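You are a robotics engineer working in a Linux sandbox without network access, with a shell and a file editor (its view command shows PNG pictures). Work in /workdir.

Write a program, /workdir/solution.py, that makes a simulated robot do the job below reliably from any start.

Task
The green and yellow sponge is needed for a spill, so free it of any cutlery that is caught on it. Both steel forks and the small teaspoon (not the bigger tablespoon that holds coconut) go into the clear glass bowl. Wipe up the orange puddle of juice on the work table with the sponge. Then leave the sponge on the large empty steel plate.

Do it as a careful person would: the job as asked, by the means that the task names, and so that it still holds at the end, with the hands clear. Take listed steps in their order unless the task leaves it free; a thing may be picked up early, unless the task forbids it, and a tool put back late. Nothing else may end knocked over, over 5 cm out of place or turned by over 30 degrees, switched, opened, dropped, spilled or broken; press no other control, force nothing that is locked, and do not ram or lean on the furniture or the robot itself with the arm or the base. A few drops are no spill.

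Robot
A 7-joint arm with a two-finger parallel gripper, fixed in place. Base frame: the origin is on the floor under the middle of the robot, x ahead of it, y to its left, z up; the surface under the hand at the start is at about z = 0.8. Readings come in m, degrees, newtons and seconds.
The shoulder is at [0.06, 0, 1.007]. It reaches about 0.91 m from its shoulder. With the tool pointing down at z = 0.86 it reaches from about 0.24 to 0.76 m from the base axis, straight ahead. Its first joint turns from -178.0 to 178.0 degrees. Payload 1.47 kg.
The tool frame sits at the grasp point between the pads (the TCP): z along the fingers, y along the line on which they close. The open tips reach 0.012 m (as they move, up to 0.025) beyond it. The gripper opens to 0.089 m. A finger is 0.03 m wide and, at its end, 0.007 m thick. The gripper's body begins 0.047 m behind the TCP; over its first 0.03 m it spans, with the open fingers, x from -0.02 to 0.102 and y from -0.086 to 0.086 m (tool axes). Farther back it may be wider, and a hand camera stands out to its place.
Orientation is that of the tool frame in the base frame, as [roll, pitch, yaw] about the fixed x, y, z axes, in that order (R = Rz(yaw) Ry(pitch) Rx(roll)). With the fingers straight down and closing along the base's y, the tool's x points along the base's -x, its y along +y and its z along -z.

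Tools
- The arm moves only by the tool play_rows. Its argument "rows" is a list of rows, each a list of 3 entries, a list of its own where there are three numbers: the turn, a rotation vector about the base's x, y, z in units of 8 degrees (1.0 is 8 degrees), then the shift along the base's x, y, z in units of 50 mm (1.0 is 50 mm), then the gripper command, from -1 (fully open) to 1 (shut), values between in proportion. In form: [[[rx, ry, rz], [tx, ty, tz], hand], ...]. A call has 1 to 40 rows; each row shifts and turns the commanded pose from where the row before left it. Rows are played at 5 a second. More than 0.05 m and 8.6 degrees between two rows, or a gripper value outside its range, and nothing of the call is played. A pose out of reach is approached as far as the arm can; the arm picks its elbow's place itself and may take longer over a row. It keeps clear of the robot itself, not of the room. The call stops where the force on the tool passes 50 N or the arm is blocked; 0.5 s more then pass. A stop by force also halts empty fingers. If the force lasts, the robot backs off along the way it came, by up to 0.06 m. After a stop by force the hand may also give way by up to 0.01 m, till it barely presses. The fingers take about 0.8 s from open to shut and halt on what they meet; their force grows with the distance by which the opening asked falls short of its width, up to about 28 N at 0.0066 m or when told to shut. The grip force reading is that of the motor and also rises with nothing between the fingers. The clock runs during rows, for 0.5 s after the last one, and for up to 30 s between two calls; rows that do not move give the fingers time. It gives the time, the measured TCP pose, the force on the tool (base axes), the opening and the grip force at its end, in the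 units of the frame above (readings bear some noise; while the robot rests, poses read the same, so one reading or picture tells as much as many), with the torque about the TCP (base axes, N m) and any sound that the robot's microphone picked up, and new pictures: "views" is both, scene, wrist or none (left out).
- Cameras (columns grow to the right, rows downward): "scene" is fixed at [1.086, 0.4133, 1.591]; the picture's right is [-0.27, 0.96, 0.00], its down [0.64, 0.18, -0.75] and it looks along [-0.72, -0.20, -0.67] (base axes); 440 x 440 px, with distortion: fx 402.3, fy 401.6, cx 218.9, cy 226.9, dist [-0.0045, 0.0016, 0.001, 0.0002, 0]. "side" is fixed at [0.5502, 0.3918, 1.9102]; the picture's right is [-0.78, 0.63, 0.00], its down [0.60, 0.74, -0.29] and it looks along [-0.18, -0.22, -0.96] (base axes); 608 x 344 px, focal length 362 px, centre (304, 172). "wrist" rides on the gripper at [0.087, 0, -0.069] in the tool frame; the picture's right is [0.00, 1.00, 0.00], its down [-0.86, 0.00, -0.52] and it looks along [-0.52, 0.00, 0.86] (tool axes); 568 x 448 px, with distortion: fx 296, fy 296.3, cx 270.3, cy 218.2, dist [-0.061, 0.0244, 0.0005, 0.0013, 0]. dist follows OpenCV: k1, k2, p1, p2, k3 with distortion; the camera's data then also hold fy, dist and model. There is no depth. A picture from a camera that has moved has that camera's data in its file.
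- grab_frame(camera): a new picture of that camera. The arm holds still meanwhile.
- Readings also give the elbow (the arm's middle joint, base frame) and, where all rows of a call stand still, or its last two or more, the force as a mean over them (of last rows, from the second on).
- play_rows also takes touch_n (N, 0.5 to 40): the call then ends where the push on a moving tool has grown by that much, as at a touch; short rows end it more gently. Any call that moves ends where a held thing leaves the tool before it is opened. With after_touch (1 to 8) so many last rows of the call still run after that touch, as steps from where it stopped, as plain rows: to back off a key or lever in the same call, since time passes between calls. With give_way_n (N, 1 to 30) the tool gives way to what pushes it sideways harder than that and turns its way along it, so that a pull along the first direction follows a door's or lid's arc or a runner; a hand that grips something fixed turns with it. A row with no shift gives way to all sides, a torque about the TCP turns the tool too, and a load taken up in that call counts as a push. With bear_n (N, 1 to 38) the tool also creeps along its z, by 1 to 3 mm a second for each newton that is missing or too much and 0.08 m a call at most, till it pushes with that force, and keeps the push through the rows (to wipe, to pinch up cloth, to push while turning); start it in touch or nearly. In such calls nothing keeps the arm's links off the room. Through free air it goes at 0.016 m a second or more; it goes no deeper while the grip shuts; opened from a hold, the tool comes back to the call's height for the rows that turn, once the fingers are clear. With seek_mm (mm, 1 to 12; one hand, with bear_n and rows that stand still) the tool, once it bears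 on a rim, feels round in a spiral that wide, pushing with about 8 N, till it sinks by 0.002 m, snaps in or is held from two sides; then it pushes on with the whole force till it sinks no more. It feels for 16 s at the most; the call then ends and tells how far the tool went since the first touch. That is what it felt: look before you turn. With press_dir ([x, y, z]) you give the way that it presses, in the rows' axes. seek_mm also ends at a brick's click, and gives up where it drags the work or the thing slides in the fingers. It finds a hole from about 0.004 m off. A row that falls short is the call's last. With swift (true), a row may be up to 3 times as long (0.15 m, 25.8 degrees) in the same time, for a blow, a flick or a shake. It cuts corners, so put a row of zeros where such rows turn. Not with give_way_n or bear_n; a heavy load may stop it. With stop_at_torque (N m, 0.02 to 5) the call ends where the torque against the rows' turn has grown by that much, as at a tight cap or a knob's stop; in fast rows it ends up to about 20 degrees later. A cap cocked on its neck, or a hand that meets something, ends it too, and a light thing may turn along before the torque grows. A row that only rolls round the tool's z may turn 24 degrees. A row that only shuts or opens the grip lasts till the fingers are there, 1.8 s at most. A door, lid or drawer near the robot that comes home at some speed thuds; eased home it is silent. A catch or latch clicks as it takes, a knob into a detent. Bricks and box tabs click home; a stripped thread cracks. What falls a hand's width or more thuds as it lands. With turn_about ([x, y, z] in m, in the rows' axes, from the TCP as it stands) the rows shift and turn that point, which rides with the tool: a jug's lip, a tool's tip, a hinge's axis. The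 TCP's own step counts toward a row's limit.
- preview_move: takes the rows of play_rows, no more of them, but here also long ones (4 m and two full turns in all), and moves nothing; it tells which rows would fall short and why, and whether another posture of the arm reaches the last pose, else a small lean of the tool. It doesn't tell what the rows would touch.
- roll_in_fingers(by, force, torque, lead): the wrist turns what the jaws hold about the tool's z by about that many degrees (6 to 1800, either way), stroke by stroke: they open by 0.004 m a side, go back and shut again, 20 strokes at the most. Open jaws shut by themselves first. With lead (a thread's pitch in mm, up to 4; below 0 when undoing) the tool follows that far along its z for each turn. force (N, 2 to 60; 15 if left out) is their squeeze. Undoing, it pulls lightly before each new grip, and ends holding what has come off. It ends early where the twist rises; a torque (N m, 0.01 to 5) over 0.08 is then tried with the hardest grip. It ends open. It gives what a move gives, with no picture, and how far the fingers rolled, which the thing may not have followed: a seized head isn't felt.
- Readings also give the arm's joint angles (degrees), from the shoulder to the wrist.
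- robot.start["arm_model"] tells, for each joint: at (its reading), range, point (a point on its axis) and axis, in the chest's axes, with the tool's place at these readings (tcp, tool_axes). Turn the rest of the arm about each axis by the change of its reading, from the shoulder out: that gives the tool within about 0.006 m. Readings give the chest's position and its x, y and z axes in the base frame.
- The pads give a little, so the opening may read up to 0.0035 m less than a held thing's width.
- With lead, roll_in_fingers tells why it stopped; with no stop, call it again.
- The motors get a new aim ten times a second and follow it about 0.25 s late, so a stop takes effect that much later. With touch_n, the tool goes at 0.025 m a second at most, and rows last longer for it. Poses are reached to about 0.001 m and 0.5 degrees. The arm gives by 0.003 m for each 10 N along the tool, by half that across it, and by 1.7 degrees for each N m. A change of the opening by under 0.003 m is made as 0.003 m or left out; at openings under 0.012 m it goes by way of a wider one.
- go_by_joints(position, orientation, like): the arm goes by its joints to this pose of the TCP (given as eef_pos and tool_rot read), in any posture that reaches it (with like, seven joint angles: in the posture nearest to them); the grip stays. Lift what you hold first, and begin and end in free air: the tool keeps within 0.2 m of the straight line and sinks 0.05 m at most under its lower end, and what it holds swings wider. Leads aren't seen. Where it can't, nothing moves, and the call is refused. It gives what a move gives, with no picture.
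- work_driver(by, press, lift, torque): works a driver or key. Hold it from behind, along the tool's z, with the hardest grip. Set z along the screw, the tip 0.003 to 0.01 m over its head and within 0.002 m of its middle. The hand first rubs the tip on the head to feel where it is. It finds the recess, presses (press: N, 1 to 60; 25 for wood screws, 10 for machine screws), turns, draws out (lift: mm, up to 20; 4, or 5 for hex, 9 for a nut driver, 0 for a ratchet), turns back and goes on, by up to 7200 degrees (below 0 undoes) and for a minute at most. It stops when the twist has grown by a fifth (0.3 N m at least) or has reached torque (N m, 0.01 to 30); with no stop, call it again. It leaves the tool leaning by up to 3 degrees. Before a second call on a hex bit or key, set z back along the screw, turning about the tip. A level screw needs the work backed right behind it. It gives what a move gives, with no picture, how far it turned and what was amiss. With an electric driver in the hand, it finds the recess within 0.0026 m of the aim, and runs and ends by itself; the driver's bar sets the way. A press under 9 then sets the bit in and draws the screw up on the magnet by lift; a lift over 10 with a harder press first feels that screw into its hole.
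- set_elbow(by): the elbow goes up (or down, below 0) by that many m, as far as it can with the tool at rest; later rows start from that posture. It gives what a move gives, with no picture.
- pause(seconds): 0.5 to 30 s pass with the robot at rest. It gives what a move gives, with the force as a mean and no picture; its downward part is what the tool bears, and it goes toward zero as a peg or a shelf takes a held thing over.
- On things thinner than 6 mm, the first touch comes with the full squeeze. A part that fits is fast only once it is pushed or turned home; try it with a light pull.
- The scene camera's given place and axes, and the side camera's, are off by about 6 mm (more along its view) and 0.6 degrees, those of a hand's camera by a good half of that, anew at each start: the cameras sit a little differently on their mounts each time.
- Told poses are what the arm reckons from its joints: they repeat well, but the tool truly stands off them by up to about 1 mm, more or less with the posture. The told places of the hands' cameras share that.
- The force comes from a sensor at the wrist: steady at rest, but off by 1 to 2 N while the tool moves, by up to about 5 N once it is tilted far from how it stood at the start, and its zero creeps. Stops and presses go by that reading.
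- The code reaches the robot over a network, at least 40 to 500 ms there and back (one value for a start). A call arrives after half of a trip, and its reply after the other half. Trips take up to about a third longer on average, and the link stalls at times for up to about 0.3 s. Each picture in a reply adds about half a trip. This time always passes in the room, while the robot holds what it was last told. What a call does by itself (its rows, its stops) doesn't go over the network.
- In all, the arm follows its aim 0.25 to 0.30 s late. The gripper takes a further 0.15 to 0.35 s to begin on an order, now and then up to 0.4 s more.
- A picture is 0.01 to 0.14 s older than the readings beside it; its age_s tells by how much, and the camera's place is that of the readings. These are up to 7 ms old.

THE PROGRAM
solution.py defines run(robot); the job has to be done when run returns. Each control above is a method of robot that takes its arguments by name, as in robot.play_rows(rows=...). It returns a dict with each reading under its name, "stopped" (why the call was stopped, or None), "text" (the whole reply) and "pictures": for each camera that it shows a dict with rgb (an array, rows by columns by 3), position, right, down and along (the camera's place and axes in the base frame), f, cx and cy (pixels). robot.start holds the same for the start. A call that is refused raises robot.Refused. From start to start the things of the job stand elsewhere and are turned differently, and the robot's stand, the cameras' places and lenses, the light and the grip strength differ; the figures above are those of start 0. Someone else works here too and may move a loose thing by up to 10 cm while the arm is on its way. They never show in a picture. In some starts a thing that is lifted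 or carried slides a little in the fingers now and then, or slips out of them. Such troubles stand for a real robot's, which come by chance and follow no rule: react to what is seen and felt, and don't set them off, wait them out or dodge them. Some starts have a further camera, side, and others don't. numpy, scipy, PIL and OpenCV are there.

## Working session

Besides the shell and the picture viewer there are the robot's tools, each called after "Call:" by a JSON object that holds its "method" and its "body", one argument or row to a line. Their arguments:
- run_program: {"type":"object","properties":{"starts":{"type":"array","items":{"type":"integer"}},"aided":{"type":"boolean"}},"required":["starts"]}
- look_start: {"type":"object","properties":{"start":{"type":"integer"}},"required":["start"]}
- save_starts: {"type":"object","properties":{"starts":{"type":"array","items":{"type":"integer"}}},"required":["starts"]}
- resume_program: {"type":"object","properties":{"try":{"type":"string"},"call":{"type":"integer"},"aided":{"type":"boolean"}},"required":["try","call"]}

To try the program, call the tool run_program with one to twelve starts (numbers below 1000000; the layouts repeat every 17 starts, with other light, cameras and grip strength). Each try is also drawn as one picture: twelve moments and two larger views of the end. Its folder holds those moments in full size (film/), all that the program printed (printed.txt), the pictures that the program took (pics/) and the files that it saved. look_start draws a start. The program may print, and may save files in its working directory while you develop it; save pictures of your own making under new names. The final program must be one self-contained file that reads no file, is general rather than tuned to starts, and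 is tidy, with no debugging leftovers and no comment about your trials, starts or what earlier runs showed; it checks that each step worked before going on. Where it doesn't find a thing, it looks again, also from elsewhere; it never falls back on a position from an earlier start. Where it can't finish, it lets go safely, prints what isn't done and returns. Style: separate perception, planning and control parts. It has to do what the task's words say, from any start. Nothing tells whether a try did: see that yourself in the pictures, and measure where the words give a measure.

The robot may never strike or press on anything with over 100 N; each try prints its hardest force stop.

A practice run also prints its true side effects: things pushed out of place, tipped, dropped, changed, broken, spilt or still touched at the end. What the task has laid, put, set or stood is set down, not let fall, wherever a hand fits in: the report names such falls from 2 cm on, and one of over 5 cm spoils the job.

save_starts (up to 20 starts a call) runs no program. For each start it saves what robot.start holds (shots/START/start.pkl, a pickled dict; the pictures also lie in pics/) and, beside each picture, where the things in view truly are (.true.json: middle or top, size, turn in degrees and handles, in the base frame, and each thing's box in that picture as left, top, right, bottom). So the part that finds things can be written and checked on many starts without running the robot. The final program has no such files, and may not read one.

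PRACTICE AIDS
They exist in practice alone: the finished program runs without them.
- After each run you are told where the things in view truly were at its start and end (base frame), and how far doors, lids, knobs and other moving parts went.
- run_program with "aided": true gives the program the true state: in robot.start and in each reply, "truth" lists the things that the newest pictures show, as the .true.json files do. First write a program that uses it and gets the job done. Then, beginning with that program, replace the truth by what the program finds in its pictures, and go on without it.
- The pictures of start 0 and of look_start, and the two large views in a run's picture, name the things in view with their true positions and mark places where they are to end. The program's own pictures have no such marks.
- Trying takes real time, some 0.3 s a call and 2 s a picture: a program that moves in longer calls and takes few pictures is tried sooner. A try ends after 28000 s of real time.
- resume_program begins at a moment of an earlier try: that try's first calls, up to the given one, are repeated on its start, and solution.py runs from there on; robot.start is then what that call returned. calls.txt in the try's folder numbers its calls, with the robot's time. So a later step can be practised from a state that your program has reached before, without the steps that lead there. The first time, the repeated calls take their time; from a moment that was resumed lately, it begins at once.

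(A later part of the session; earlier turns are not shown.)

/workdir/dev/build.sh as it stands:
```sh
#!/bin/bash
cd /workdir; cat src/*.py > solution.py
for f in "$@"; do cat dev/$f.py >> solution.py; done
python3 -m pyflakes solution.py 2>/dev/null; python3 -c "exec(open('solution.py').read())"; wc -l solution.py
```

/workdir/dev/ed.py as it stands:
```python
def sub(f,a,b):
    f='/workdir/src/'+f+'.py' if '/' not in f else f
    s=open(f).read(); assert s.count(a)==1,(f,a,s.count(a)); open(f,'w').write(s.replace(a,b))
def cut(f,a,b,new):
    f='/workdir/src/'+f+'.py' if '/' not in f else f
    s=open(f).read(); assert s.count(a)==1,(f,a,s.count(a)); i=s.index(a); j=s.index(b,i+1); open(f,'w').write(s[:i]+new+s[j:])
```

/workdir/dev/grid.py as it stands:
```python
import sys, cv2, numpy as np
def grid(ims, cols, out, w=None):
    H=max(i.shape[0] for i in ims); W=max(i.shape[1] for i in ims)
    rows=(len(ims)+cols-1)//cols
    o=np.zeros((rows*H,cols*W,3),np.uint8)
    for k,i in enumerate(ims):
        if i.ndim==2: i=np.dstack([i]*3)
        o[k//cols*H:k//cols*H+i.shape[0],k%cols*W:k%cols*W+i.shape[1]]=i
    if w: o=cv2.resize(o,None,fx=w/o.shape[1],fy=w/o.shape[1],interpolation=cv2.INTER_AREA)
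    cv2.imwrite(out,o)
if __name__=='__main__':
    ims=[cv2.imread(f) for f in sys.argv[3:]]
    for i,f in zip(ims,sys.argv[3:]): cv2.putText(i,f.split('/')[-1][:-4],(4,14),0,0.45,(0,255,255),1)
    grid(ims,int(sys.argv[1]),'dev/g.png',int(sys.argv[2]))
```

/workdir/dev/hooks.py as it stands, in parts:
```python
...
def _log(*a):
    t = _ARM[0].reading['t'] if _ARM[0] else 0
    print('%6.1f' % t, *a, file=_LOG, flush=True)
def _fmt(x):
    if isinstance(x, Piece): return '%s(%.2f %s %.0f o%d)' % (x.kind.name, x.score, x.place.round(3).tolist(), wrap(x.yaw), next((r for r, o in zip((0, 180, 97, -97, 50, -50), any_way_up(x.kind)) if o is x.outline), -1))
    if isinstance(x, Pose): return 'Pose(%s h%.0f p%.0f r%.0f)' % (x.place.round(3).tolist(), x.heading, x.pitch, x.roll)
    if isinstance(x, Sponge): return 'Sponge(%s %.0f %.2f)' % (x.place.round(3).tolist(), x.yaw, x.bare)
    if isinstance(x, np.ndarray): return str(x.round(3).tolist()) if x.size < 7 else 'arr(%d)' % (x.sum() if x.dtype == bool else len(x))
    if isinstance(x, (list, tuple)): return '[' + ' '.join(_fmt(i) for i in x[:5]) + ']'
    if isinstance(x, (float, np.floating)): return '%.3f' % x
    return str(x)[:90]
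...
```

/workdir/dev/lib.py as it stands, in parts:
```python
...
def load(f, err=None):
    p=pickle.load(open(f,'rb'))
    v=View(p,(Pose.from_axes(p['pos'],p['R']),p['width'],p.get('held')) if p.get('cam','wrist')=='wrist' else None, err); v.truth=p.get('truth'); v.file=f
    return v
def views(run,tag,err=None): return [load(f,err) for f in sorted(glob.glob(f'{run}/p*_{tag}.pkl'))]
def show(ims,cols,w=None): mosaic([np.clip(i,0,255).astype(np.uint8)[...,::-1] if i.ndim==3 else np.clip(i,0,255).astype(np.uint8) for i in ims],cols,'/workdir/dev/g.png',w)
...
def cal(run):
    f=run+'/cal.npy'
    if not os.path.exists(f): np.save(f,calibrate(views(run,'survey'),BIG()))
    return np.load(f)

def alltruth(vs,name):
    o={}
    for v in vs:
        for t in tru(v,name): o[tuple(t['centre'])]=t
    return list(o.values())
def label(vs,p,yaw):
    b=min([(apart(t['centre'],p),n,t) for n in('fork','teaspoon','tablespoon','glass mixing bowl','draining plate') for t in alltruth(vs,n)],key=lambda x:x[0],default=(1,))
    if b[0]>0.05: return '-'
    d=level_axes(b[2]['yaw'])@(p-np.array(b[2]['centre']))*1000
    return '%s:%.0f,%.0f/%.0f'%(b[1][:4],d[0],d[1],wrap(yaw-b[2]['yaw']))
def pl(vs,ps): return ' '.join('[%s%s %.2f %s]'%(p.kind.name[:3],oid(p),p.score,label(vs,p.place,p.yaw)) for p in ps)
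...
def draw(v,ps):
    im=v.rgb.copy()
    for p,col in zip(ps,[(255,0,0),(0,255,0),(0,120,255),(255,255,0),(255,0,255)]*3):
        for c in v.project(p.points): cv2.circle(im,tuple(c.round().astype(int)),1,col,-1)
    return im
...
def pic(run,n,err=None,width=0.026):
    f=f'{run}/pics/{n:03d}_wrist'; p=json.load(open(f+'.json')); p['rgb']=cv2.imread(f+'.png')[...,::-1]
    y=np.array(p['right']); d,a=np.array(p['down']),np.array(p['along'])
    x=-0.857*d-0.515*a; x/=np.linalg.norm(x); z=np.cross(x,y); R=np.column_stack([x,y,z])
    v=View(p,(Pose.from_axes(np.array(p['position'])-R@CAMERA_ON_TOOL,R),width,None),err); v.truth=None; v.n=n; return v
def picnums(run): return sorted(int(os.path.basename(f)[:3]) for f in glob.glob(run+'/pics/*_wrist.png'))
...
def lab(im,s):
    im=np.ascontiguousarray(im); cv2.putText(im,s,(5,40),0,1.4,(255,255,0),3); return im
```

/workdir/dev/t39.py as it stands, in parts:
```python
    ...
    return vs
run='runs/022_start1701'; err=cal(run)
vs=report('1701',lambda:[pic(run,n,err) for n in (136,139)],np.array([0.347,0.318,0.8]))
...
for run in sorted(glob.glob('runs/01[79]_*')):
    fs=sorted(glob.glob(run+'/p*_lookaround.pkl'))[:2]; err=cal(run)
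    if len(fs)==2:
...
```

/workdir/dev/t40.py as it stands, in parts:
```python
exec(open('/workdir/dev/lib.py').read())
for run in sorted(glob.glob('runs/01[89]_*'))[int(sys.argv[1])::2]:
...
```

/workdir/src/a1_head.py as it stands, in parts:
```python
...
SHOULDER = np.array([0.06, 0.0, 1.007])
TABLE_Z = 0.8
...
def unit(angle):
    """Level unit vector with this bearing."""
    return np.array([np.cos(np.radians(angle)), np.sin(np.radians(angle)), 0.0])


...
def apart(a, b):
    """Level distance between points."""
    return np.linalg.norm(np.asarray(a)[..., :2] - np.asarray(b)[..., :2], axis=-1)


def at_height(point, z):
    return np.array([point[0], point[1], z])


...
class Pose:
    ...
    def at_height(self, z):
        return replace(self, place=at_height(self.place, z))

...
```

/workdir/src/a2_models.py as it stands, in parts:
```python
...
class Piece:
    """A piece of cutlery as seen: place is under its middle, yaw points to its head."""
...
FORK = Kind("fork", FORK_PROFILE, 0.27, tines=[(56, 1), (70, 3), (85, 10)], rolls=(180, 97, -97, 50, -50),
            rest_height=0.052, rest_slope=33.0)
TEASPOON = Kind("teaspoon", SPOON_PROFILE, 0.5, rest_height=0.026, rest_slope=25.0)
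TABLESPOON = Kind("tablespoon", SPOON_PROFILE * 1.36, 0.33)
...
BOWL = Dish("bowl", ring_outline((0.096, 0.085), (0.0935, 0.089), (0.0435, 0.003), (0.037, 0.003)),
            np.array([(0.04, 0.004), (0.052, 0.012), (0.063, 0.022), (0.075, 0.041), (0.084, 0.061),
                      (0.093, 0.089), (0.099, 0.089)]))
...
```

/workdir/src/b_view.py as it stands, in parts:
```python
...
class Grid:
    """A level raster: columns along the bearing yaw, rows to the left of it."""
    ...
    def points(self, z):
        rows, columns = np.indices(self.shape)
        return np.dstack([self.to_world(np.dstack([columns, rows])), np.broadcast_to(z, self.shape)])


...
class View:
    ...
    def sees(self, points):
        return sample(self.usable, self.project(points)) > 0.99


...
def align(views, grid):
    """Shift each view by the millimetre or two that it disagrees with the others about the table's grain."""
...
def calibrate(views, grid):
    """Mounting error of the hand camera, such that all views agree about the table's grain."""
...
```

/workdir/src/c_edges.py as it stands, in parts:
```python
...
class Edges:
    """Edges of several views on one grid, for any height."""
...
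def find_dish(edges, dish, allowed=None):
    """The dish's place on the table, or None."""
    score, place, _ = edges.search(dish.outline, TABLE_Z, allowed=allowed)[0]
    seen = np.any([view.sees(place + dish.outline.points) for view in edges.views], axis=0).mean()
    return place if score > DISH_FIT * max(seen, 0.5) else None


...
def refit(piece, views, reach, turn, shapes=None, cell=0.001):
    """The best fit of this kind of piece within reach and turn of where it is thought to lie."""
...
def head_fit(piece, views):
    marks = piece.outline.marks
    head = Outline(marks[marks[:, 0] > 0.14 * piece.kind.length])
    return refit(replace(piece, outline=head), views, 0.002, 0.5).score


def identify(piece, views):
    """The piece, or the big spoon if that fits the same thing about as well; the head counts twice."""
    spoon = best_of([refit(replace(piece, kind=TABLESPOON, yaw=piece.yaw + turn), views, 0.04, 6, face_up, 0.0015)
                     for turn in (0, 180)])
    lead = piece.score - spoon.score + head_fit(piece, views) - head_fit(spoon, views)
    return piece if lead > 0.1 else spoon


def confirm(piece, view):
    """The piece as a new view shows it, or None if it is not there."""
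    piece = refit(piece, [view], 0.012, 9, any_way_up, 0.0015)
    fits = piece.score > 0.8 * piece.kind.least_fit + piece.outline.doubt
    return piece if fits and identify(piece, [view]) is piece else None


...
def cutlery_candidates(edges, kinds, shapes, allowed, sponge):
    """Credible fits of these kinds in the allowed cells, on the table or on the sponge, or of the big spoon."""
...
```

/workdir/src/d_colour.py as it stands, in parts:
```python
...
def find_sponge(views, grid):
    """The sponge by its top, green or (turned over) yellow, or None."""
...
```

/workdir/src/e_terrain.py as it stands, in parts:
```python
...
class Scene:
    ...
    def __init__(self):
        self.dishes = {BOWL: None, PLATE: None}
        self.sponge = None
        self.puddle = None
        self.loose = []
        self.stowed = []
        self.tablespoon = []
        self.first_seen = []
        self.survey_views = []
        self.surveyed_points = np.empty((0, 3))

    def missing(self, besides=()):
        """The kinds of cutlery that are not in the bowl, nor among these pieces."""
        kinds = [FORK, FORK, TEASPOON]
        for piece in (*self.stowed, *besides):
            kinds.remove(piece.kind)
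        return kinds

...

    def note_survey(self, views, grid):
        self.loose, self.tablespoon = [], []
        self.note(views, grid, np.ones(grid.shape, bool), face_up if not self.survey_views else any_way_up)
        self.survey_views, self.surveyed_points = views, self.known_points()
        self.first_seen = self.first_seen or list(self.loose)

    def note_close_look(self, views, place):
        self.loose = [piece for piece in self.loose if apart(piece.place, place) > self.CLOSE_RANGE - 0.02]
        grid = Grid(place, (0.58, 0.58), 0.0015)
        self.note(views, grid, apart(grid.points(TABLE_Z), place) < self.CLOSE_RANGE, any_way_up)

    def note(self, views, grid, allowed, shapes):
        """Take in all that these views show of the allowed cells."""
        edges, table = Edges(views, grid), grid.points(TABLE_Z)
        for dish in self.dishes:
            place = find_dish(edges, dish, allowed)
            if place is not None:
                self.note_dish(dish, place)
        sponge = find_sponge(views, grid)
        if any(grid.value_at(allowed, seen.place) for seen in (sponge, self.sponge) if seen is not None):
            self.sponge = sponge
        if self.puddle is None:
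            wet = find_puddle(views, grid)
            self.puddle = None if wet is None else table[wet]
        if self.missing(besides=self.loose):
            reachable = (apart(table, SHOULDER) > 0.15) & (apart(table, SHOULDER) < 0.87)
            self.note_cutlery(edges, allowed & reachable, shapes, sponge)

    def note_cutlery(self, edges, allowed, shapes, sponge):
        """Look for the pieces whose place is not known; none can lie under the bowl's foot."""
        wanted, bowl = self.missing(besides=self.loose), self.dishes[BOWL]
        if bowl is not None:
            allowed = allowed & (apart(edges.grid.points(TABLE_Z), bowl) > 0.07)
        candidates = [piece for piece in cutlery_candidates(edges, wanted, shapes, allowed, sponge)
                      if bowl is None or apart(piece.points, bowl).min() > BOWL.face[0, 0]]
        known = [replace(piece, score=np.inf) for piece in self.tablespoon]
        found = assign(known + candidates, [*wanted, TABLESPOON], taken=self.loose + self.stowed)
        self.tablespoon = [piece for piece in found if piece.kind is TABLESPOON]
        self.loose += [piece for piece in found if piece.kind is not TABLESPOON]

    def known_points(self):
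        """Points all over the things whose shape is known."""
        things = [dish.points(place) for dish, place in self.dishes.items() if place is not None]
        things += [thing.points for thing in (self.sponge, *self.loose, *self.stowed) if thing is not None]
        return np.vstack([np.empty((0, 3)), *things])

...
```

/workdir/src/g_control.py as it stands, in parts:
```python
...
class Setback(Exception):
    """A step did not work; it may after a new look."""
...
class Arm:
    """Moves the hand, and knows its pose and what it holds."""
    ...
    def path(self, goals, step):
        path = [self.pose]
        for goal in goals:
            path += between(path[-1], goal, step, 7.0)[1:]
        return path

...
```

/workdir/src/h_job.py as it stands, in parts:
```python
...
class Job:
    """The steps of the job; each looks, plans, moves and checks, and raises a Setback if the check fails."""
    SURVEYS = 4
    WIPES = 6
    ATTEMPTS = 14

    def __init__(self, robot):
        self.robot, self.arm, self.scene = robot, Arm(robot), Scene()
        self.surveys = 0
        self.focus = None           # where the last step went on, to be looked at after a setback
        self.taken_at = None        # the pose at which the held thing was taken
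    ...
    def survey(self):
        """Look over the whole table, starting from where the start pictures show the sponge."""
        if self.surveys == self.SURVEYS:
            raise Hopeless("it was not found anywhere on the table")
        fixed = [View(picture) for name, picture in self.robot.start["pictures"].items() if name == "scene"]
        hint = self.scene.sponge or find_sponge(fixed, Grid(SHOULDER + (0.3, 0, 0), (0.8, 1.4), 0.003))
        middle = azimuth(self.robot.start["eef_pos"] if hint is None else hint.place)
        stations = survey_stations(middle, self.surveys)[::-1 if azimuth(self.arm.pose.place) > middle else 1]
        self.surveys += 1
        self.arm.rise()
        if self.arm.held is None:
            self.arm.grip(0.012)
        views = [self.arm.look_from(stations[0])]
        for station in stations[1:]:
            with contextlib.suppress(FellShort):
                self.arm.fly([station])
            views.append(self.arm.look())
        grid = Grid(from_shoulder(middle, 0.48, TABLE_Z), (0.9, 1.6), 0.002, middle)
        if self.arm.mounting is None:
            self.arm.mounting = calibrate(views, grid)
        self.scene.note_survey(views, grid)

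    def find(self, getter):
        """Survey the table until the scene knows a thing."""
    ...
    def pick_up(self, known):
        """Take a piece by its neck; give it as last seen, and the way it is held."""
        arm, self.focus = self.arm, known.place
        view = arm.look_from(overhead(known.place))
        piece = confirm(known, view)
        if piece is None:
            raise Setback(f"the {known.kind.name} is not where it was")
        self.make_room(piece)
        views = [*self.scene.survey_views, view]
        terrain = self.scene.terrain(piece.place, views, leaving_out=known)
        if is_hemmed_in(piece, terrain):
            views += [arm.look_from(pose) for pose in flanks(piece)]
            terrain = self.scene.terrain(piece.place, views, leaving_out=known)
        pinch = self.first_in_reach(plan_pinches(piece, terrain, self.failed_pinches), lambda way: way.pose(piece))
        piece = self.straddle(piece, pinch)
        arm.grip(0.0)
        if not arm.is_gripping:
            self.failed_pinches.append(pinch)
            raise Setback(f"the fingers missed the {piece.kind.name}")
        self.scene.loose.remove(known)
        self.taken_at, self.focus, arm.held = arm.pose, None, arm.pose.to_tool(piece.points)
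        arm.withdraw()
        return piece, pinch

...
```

```bash
cd /workdir; cat > dev/t41.py <<'E'
exec(open('/workdir/dev/lib.py').read())
jobs=[]
for run in sorted(glob.glob('runs/01[45789]_*')):
    fs=sorted(glob.glob(run+'/p*_lookaround.pkl'))
    jobs+=[(run,fs[k:k+2]) for k in range(0,min(len(fs)-1,6),2)]
jobs+=[('runs/022_start1701',ns) for ns in ((53,57),(136,139),(156,160),(175,178),(191,195),(215,218))]
for run,fs in jobs[int(sys.argv[1])::2]:
    err=cal(run); vs=[pic(run,f,err) if isinstance(f,int) else load(f,err) for f in fs]
    place=np.mean([v.place+0.06*unit(v.tool[0].heading) for v in vs],0); grid=Grid(place,(0.58,0.58),0.0015)
    align(vs,grid); E=Edges(vs,grid); al=apart(grid.points(0.8),place)<0.18
    b=find_dish(E,BOWL)
    if b is not None: al&=apart(grid.points(0.8),b)>0.07
    c=[p for p in cutlery_candidates(E,[FORK,TEASPOON],any_way_up,al,find_sponge(vs,grid)) if p.kind is not TABLESPOON and (b is None or apart(p.points,b).min()>0.04)]
    n=sum(apart(t['centre'],place)<0.18 and (b is None or apart(t['centre'],b)>0.07) for k in('fork','teaspoon') for t in alltruth(vs,k))
    print(run[5:],vs[0].n if hasattr(vs[0],'n') else vs[0].file[-19:-15],'true',n,pl(vs,c),flush=True)
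E
timeout 560 python3 dev/t41.py 0 > /tmp/a0 2>&1 & timeout 560 python3 dev/t41.py 1 > /tmp/a1 2>&1; wait; sort /tmp/a0 /tmp/a1 | grep -v "true 0 $"; cat /tmp/a0 /tmp/a1 | wc -l
```

```text
014_start13 p024 true 1 [for r0 0.84 fork:-0,1/0] [tea r0 0.76 -]
014_start22 p027 true 0 [tea r0 0.51 -]
014_start22 p033 true 0 [for r-97 0.46 -]
015_start0 p018 true 1 [tea r0 1.02 teas:1,1/0]
015_start0 p026 true 0 [for r-50 0.42 -]
015_start2 p018 true 2 [for r0 0.79 fork:-0,0/-0] [tea r0 0.91 teas:-1,0/2]
015_start3 p012 true 2 [for r0 0.78 fork:-1,-0/-0] [for r0 0.74 fork:2,-0/0] [tea r0 0.80 teas:-5,1/1]
015_start4 p012 true 3 [tea r0 0.84 teas:-2,2/1] [for r0 0.69 fork:-1,-1/0] [for r0 0.67 fork:-1,0/-0]
015_start4 p062 true 1 [for r0 0.88 fork:-0,0/0]
015_start5 p012 true 3 [tea r0 1.08 teas:-1,1/0] [for r0 0.78 fork:-2,1/-0] [for r0 0.64 fork:-2,-1/1]
015_start5 p021 true 2 [for r0 0.80 fork:-1,0/-0] [for r0 0.69 fork:-0,-1/0] [for r97 0.57 -]
017_start10 p018 true 2 [tea r0 0.97 teas:-0,1/0] [for r-97 0.68 fork:-0,-3/-4]
017_start10 p029 true 1 [for r0 0.80 fork:-3,-0/0] [tea r0 0.66 -]
017_start11 p018 true 1 [tea r0 0.71 teas:1,-1/-0]
017_start6 p012 true 2 [for r0 0.81 fork:-1,1/0] [tea r0 0.87 teas:-0,2/2]
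017_start6 p021 true 1 [for r0 0.87 fork:-0,1/0] [for r-97 0.44 fork:11,-47/-4]
017_start7 p012 true 2 [for r97 0.89 fork:-0,5/-0] [tea r0 0.87 teas:-0,1/2]
017_start7 p021 true 1 [for r97 0.95 fork:2,5/-0]
017_start8 p018 true 1 [tea r0 0.78 teas:0,1/-2]
017_start9 p012 true 2 [for r0 0.78 fork:0,-1/0] [tea r0 0.88 teas:1,1/2]
017_start9 p017 true 3 [for r0 0.70 fork:-2,1/-0] [for r0 0.62 fork:-1,-1/-0] [tea r0 0.64 teas:-0,1/4]
017_start9 p044 true 1 [for r0 0.63 fork:0,-0/-0]
018_start27 p024 true 1 [for r0 0.80 fork:1,-1/0] [tea r0 0.70 -]
018_start27 p032 true 0 [tea r0 0.52 -]
018_start30 p015 true 0 [tea r0 0.57 teas:-8,3/2]
018_start30 p030 true 2 
019_start31 p016 true 2 [for r0 0.72 fork:-1,-2/-0] [tea r0 0.81 teas:0,1/-0]
019_start32 p018 true 1 [tea r0 1.01 teas:0,3/1]
019_start33 p010 true 2 [tea r0 0.95 teas:-2,2/0] [for r0 0.75 fork:-1,0/0]
019_start34 p016 true 1 [tea r0 0.99 teas:-2,1/2]
022_start1701 136 true 0 [for r180 0.67 -] [for r0 0.30 -]
022_start1701 156 true 0 [for r-97 0.42 -]
022_start1701 175 true 0 [for r180 0.65 -] [for r0 0.27 -]
022_start1701 191 true 0 [for r97 0.41 -]
53
```

```bash
cd /workdir; cat > dev/t42.py <<'E'
exec(open('/workdir/dev/lib.py').read())
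ims=[]
for run,n in (('014_start13',24),('017_start10',29),('018_start27',24),('018_start27',32),('014_start22',27),('015_start5',21)):
    run='runs/'+run; err=cal(run); vs=[load(f'{run}/p{k:03d}_lookaround.pkl',err) for k in (n,n+1)]
    place=np.mean([v.place+0.06*unit(v.tool[0].heading) for v in vs],0); grid=Grid(place,(0.58,0.58),0.0015)
    align(vs,grid); E=Edges(vs,grid); al=apart(grid.points(0.8),place)<0.18
    b=find_dish(E,BOWL)
    if b is not None: al&=apart(grid.points(0.8),b)>0.07
    c=[p for p in cutlery_candidates(E,[FORK,TEASPOON],any_way_up,al,find_sponge(vs,grid)) if p.kind is not TABLESPOON and label(vs,p.place,p.yaw)=='-']
    v=max(vs,key=lambda v:v.sees(c[0].points).mean()); ims.append(lab(draw(v,c),'%.2f h%.2f'%(c[0].score,head_fit(c[0],vs))))
show(ims,3,1500)
E
python3 dev/t42.py
```

```text
(no output)
```

View /workdir/dev/g.png

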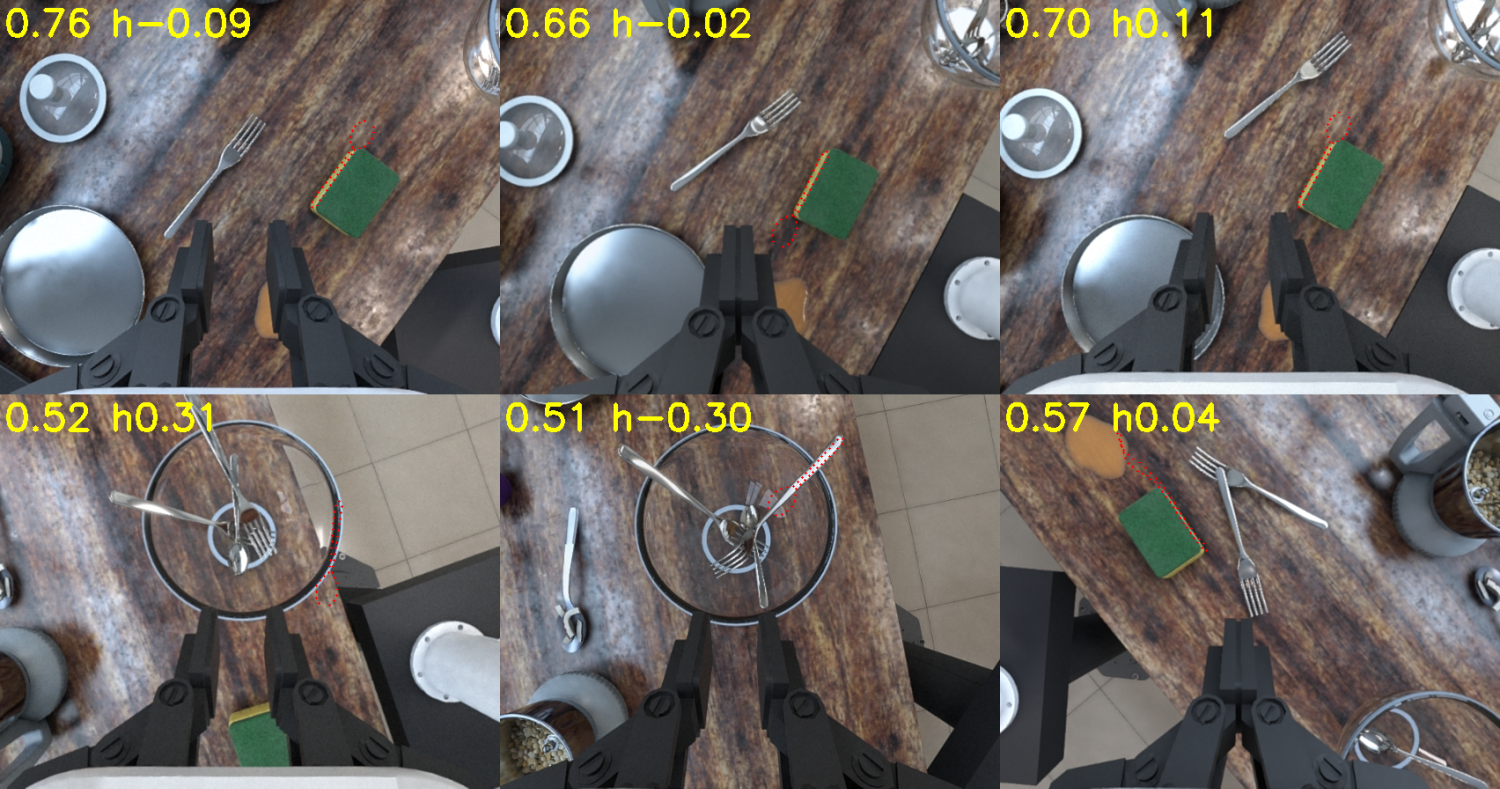

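```bash
cd /workdir; cat > dev/t43.py <<'E'
exec(open('/workdir/dev/lib.py').read())
import collections
R=collections.defaultdict(list)
def add(tag,vs,place,rng,shapes):
    for k in (FORK,TEASPOON):
        for t in alltruth(vs,k.name):
            if apart(t['centre'],place)<rng and t['centre'][2]<0.845 and not any(apart(t['centre'],b['centre'])<0.07 for b in alltruth(vs,'glass mixing bowl')):
                p=refit(Piece(k,k.face_up,at_height(t['centre'],0.8 if t['centre'][2]<0.825 else 0.828),t['yaw'],0),vs,0.008,3,shapes if abs(t['tilt'])>20 else None,cell=0.0015)
                R[tag,k.name].append((round(p.score,2),round(head_fit(p,vs),2),vs[0].file[5:-4]))
for run in sorted(glob.glob('runs/01[245789]_*'))[int(sys.argv[1])::2]:
    err=cal(run); vs=views(run,'survey',err)[:8]
    if len(vs)==8 and vs[0].truth: add('survey',vs,SHOULDER,2,None)
    fs=sorted(glob.glob(run+'/p*_lookaround.pkl'))
    for k in range(0,min(len(fs)-1,6),2):
        vs=[load(f,err) for f in fs[k:k+2]]; place=np.mean([v.place+0.06*unit(v.tool[0].heading) for v in vs],0)
        align(vs,Grid(place,(0.58,0.58),0.0015)); add('pair',vs,place,0.18,any_way_up)
    for v in views(run,'pickup',err)[:6]: add('single',[v],v.place+0.06*unit(v.tool[0].heading),0.025,any_way_up)
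pickle.dump(dict(R),open('/tmp/r%s.pk'%sys.argv[1],'wb'))
E
timeout 560 python3 dev/t43.py 0 > /tmp/a0 2>&1 & timeout 560 python3 dev/t43.py 1 > /tmp/a1 2>&1; wait; cat /tmp/a0 /tmp/a1 | tail -5; python3 - <<'E'
import pickle,numpy as np
a,b=[pickle.load(open('/tmp/r%d.pk'%i,'rb')) for i in (0,1)]
for k in sorted(a):
    r=a[k]+b.get(k,[]); s=np.array([x[:2] for x in r]); print(k,len(r),'score',np.percentile(s[:,0],[0,5,50]).round(2),'head',np.percentile(s[:,1],[0,5,50]).round(2),[(float(x[0]),float(x[1]),x[2][:16]) for x in sorted(r,key=lambda x:x[1])[:4]])
E
```

```text
('pair', 'fork') 25 score [0.63 0.63 0.74] head [0.31 0.41 0.64] [(0.64, 0.31, '017_start10/p018'), (0.67, 0.41, '015_start5/p012_'), (0.74, 0.42, '019_start33/p010'), (0.72, 0.47, '015_start3/p012_')]
('pair', 'teaspoon') 15 score [0.64 0.7  0.91] head [0.43 0.49 0.59] [(0.64, 0.43, '017_start9/p017_'), (0.84, 0.51, '017_start8/p018_'), (0.9, 0.53, '015_start2/p018_'), (0.81, 0.54, '019_start31/p016')]
('single', 'fork') 88 score [0.65 0.7  0.8 ] head [0.49 0.56 0.68] [(0.65, 0.49, '018_start28/p021'), (0.78, 0.51, '019_start35/p021'), (0.75, 0.52, '015_start1/p024_'), (0.84, 0.55, '019_start35/p009')]
('single', 'teaspoon') 45 score [0.7  0.81 0.96] head [0.54 0.59 0.79] [(0.86, 0.54, '015_start2/p020_'), (0.7, 0.54, '017_start9/p019_'), (0.85, 0.59, '017_start9/p014_'), (0.83, 0.6, '017_start11/p020')]
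('survey', 'fork') 76 score [0.46 0.53 0.62] head [0.09 0.21 0.37] [(0.53, 0.09, '017_start7/p001_'), (0.61, 0.1, '015_start1/p001_'), (0.62, 0.13, '019_start35/p001'), (0.62, 0.2, '014_start25/p001')]
('survey', 'teaspoon') 38 score [0.53 0.63 0.69] head [0.06 0.08 0.2 ] [(0.63, 0.06, '017_start10/p001'), (0.6, 0.08, '019_start31/p001'), (0.69, 0.08, '014_start19/p001'), (0.69, 0.09, '019_start36/p001')]
```

```bash
cd /workdir; cat > /tmp/e4.py <<'E'
exec(open('/workdir/dev/ed.py').read())
sub('c_edges','''def identify(piece, views):
''','''def is_distinct(piece, views):
    """Whether both the whole and its head fit as well as those of a real piece do in a look from close by."""
    return piece.score > 0.46 and head_fit(piece, views) > 0.22


def identify(piece, views):
''')
sub('c_edges','''    fits = piece.score > 0.8 * piece.kind.least_fit + piece.outline.doubt
    return piece if fits and identify(piece, [view]) is piece else None
''','''    return piece if is_distinct(piece, [view]) and identify(piece, [view]) is piece else None
''')
sub('e_terrain','''        self.first_seen = []
''','''        self.first_seen = []
        self.refuted = []
''')
cut('e_terrain','    def note_survey(self, views, grid):','        edges, table = Edges(views','''    def note_survey(self, views, grid):
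        self.loose, self.tablespoon = [], []
        self.note(views, grid, np.ones(grid.shape, bool), close=False)
        self.survey_views, self.surveyed_points = views, self.known_points()
        self.first_seen = self.first_seen or list(self.loose)

    def note_close_look(self, views, place):
        self.loose = [piece for piece in self.loose if apart(piece.place, place) > self.CLOSE_RANGE - 0.02]
        grid = Grid(place, (0.58, 0.58), 0.0015)
        align(views, grid)
        self.note(views, grid, apart(grid.points(TABLE_Z), place) < self.CLOSE_RANGE, close=True)

    def note(self, views, grid, allowed, close):
        """Take in all that these views show of the allowed cells."""
''')
sub('e_terrain','self.note_cutlery(edges, allowed & reachable, shapes, sponge)','self.note_cutlery(edges, allowed & reachable, sponge, close)')
cut('e_terrain','    def note_cutlery(self','        known = [replace(piece, score','''    def is_plausible(self, piece):
        """No piece lies under the bowl's foot, nor where it has twice been looked for in vain."""
        bowl = self.dishes[BOWL]
        misses = sum(other.kind is piece.kind and apart(other.place, piece.place) < 0.012 for other in self.refuted)
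        return misses < 2 and (bowl is None or apart(piece.points, bowl).min() > BOWL.face[0, 0])

    def note_cutlery(self, edges, allowed, sponge, close):
        """Look for the pieces whose place is not known; after the first survey they may have tumbled."""
        wanted, bowl = self.missing(besides=self.loose), self.dishes[BOWL]
        if bowl is not None:
            allowed = allowed & (apart(edges.grid.points(TABLE_Z), bowl) > 0.07)
        shapes = any_way_up if self.survey_views else face_up
        candidates = [piece for piece in cutlery_candidates(edges, wanted, shapes, allowed, sponge)
                      if self.is_plausible(piece) and (not close or is_distinct(piece, edges.views))]
''')
sub('h_job','''            self.arm.mounting = calibrate(views, grid)
''','''            self.arm.mounting = calibrate(views, grid)
        else:
            align(views, grid)
''')
sub('h_job','''        if piece is None:
            raise Setback(f"the {known.kind.name} is not where it was")
''','''        if piece is None:
            self.scene.refuted.append(known)
            raise Setback(f"the {known.kind.name} is not where it was")
''')
sub('h_job','SURVEYS = 4','SURVEYS = 5')
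E
python3 /tmp/e4.py; dev/build.sh; cat > dev/t44.py <<'E'
exec(open('/workdir/dev/lib.py').read())
# the other long tries: where did the camera go?
for r in (1700,1702,1704,1705,1706):
    run='runs/022_start%d'%r
    print(r,' '.join('%d(%.2f,%.2f,%.2f)'%(n,*pic(run,n).place) for n in picnums(run)[9:]).replace('0.','.'))
E
python3 dev/t44.py
```

```text
1705 solution.py
1700 25(.38,.20,1.14) 32(.30,.32,1.03) 36(.30,.32,.94) 49(.63,-.05,1.12) 54(.63,-.05,.98) 60(.51,-.04,1.22) 63(.35,.17,1.14) 69(.28,.30,1.03) 72(.28,.29,.94) 86(.28,.25,1.14) 90(.35,.17,1.14) 92(.34,.18,1.14) 98(.26,.30,1.03) 102(.27,.30,.94) 116(.51,-.08,1.12) 121(.51,-.08,.96) 126(.50,-.04,1.22) 129(.37,.39,1.14) 134(.44,.51,1.01) 138(.45,.51,.91) 150(.58,-.12,1.12) 153(.59,-.12,1.01) 158(.55,.02,1.12) 163(.55,.02,.99) 168(.50,-.04,1.22) 172(.54,.01,1.14) 175(.53,-.09,1.14) 178(.19,.39,1.09) 180(.36,.19,1.14) 186(.41,.19,.96) 190(.41,.19,.90) 194(.41,.19,1.09) 207(.19,.39,1.09) 211(.32,.66,1.09) 214(.33,.66,.91) 219(.28,.53,1.14)
1702 25(.35,.24,1.14) 31(.27,.36,1.03) 35(.26,.36,.94) 48(.63,-.04,1.12) 53(.63,-.04,.99) 59(.51,-.03,1.22) 63(.32,.21,1.14) 69(.25,.34,1.03) 72(.24,.33,.94) 87(.51,-.07,1.12) 92(.51,-.07,.96) 98(.50,-.03,1.22) 102(.28,.29,1.14) 108(.18,.28,1.00) 111(.18,.28,.91) 123(.18,.34,1.14) 126(.28,.30,1.14) 129(.24,.26,1.14) 134(.14,.26,1.00) 138(.14,.25,.91) 150(.59,-.11,1.12) 154(.59,-.11,.98) 160(.51,-.03,1.22) 162(.15,.42,1.09) 165(.33,.23,1.14) 170(.25,.35,.96) 173(.25,.35,.90) 177(.25,.35,1.09) 191(.15,.42,1.09) 194(.32,.66,1.09) 197(.32,.66,.91) 203(.27,.53,1.14)
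1704 27(.38,.20,1.14) 33(.30,.32,1.03) 37(.30,.32,.94) 50(.70,.05,1.12) 55(.70,.05,.98) 61(.58,.04,1.22) 65(.61,.09,1.14) 69(.61,-.01,1.14) 72(.35,.17,1.14) 79(.27,.30,1.03) 82(.28,.29,.94) 95(.59,.08,1.12) 100(.58,.08,.96) 106(.57,.04,1.22) 108(.39,.14,1.14) 115(.44,.08,1.00) 119(.44,.07,.91) 134(.62,.11,1.12) 139(.62,.12,.98) 144(.57,.04,1.22) 147(.19,.39,1.09) 149(.36,.19,1.14) 156(.41,.19,.96) 159(.41,.19,.90) 163(.41,.19,1.09) 177(.19,.39,1.09) 180(.32,.66,1.09) 183(.33,.66,.91) 189(.27,.53,1.14)
1705 26(.36,.26,1.14) 33(.34,.36,1.03) 37(.34,.37,.94) 50(.34,.32,1.14) 54(.41,.24,1.14) 57(.36,.26,1.14) 63(.39,.40,1.03) 66(.37,.39,.94) 79(.74,.04,1.12) 83(.74,.04,.98) 89(.61,.03,1.22) 92(.33,.23,1.14) 97(.32,.34,1.03) 101(.31,.33,.94) 114(.64,-.04,1.10) 118(.64,-.04,.95) 124(.61,.03,1.22) 127(.43,.30,1.14) 132(.56,.31,1.00) 136(.56,.31,.91) 147(.71,-.03,1.12) 151(.72,-.03,.98) 156(.61,.03,1.22) 159(.23,.42,1.09) 161(.33,.24,1.14) 167(.44,.22,.96) 171(.44,.22,.90) 175(.44,.22,1.09) 190(.23,.43,1.09) 193(.32,.69,1.09) 196(.33,.72,.91) 201(.28,.58,1.14)
1706 25(.33,.29,1.14) 32(.30,.40,1.03) 36(.30,.39,.94) 50(.70,.03,1.12) 55(.70,.03,.98) 61(.59,.06,1.22) 64(.30,.26,1.14) 70(.28,.37,1.03) 73(.28,.36,.94) 87(.40,.18,1.14) 90(.44,.08,1.14) 93(.37,.19,1.14) 98(.32,.33,1.03) 102(.32,.33,.94) 113(.60,.10,1.12) 118(.60,.10,.97) 124(.59,.06,1.22) 126(.58,.26,1.14) 128(.58,.24,1.14) 131(.67,.32,1.14) 136(.61,.27,1.03) 140(.59,.31,.94) 151(.60,.30,1.14) 153(.64,.21,1.14) 156(.58,.26,1.14) 158(.58,.24,1.14) 160(.67,.32,1.14) 165(.61,.26,1.03) 169(.59,.30,.94) 179(.64,.10,1.13) 184(.64,.10,1.00) 190(.59,.06,1.22) 193(.19,.46,1.09) 195(.30,.27,1.14) 200(.30,.38,.96) 203(.29,.39,.90) 208(.29,.38,1.09) 222(.19,.46,1.09) 225(.45,.58,1.09) 229(.46,.58,.91) 234(.37,.46,1.14)
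```

```bash
cd /workdir; cat > dev/t45.py <<'E'
exec(open('/workdir/dev/lib.py').read())
ims=[]
for r,ns in ((1700,(72,86,90,102)),(1702,(111,123,126,138)),(1705,(37,50,54,66)),(1706,(73,87,90,102)),(1706,(140,151,153,169))):
    ims+=[lab(pic('runs/022_start%d'%r,n).rgb,'%d/%d'%(r,n)) for n in ns]
show(ims,4,1500)
E
python3 dev/t45.py; sed -n 60,80p runs/022_start1700/calls.txt | tr '\n' ';'; echo; sed -n 30,47p runs/022_start1705/calls.txt | tr '\n' ';'
```

```text
60 157.2 s play_rows;61 158.3 s play_rows;62 160.2 s play_rows;63 162.0 s play_rows;64 163.7 s play_rows;65 165.4 s play_rows;66 171.7 s play_rows;67 173.3 s go_by_joints;68 173.7 s grab_frame;69 178.7 s play_rows;70 180.8 s go_by_joints;71 181.1 s grab_frame;72 188.8 s play_rows;73 189.2 s grab_frame;74 191.0 s preview_move;75 192.8 s play_rows;76 195.1 s play_rows;77 196.6 s play_rows;78 196.9 s grab_frame;79 198.4 s play_rows;80 202.7 s play_rows;
30 77.6 s grab_frame;31 78.9 s play_rows;32 80.3 s play_rows;33 83.3 s play_rows;34 84.1 s play_rows;35 85.8 s play_rows;36 87.2 s play_rows;37 88.8 s play_rows;38 94.4 s play_rows;39 95.7 s go_by_joints;40 95.8 s grab_frame;41 100.5 s play_rows;42 102.3 s go_by_joints;43 102.4 s grab_frame;44 120.9 s play_rows;45 121.0 s grab_frame;46 122.8 s preview_move;47 124.4 s play_rows;
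```

View /workdir/dev/g.png

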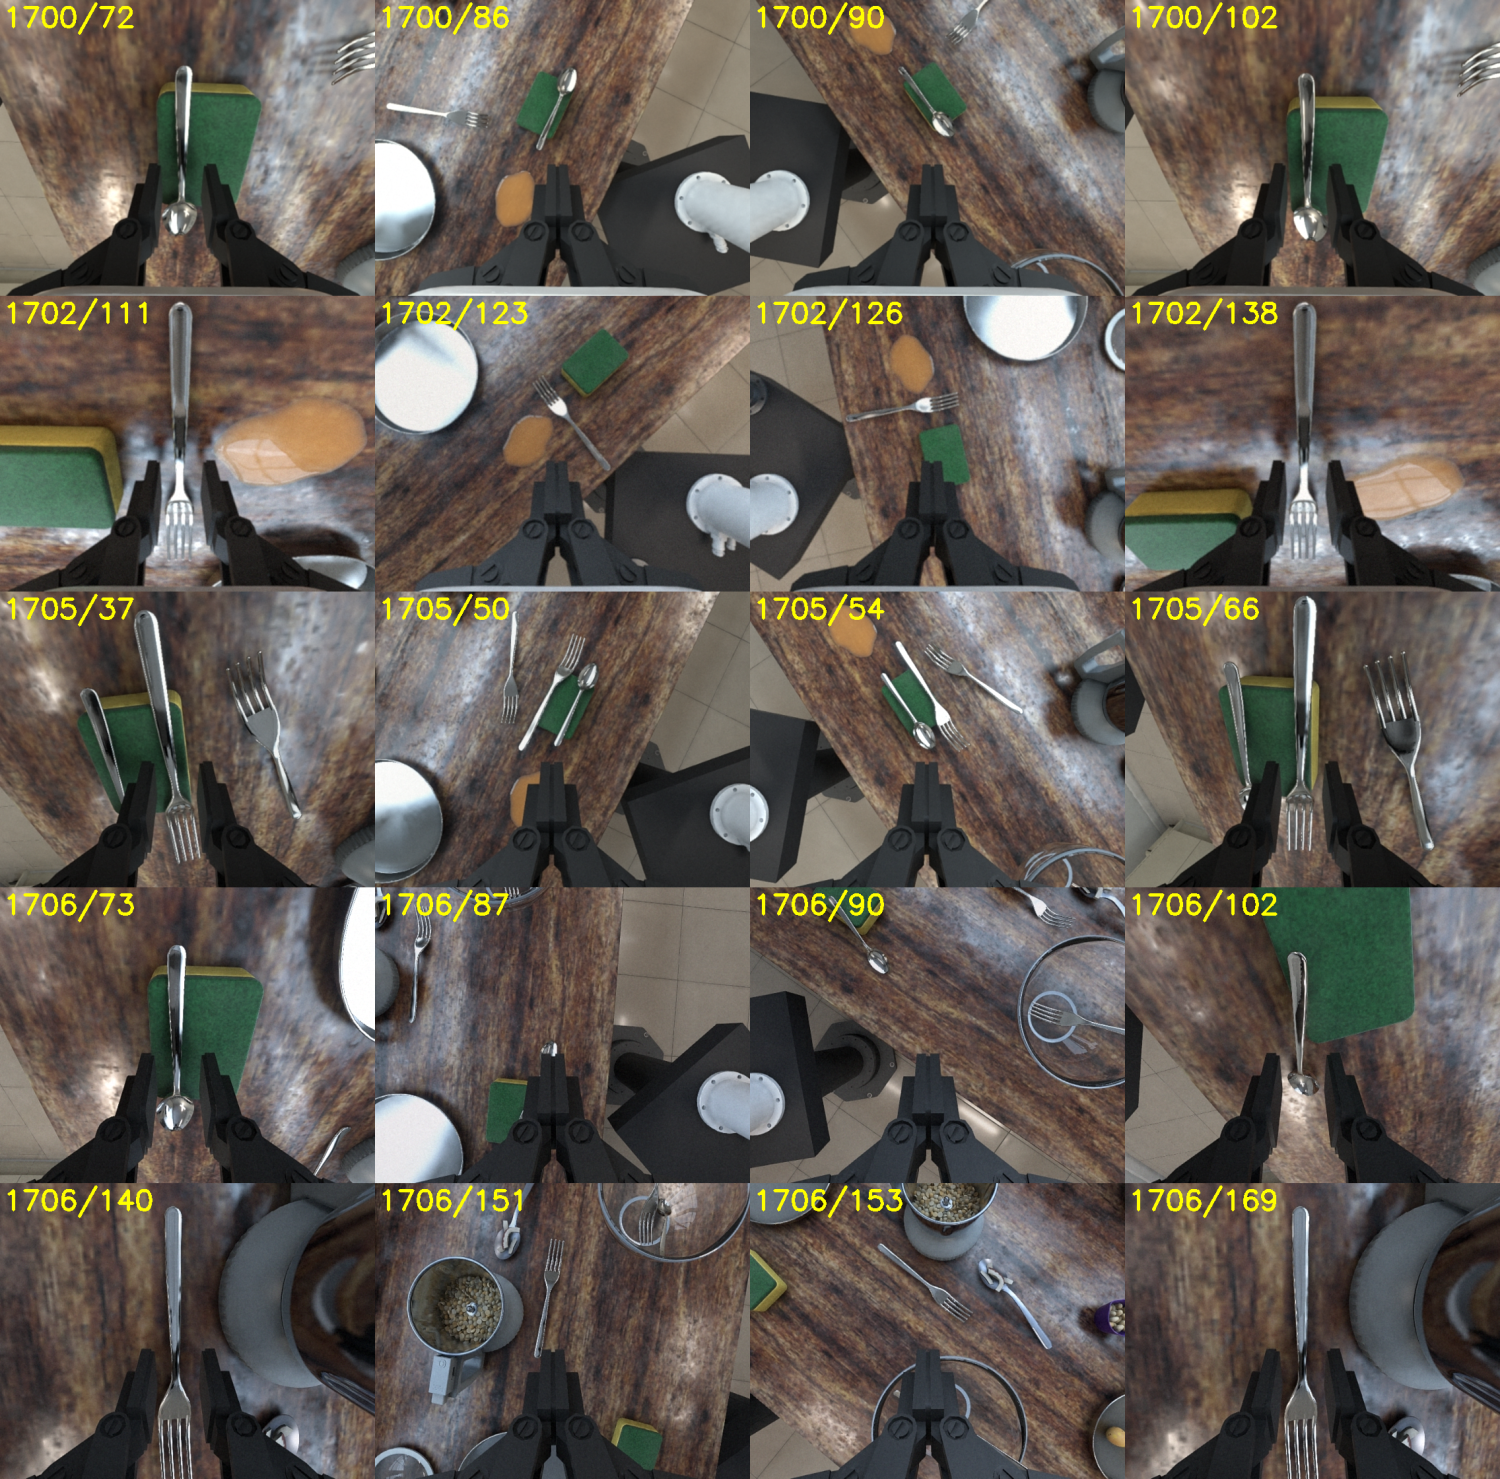

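```bash
cd /workdir; cat >> dev/hooks.py <<'E'
_play3 = Arm.play
def _p3(self, path, **o):
    h = self.held is not None; w = self.reading['width']
    try: return _play3(self, path, **o)
    finally:
        r = self.reading
        if h and (abs(r['width'] - w) > 0.0008 or (r['stopped'] and 'changed by' not in r['stopped'])): _log('   held', 'w %.4f->%.4f g%.1f' % (w, r['width'], r['grip_force']), _fmt(path[0]), '->', _fmt(self.pose), str(r['stopped'])[:150], [l for l in r['text'].split('\n') if 'sound' in l.lower()])
Arm.play = _p3
E
dev/build.sh hooks
```

```text
1787 solution.py
```

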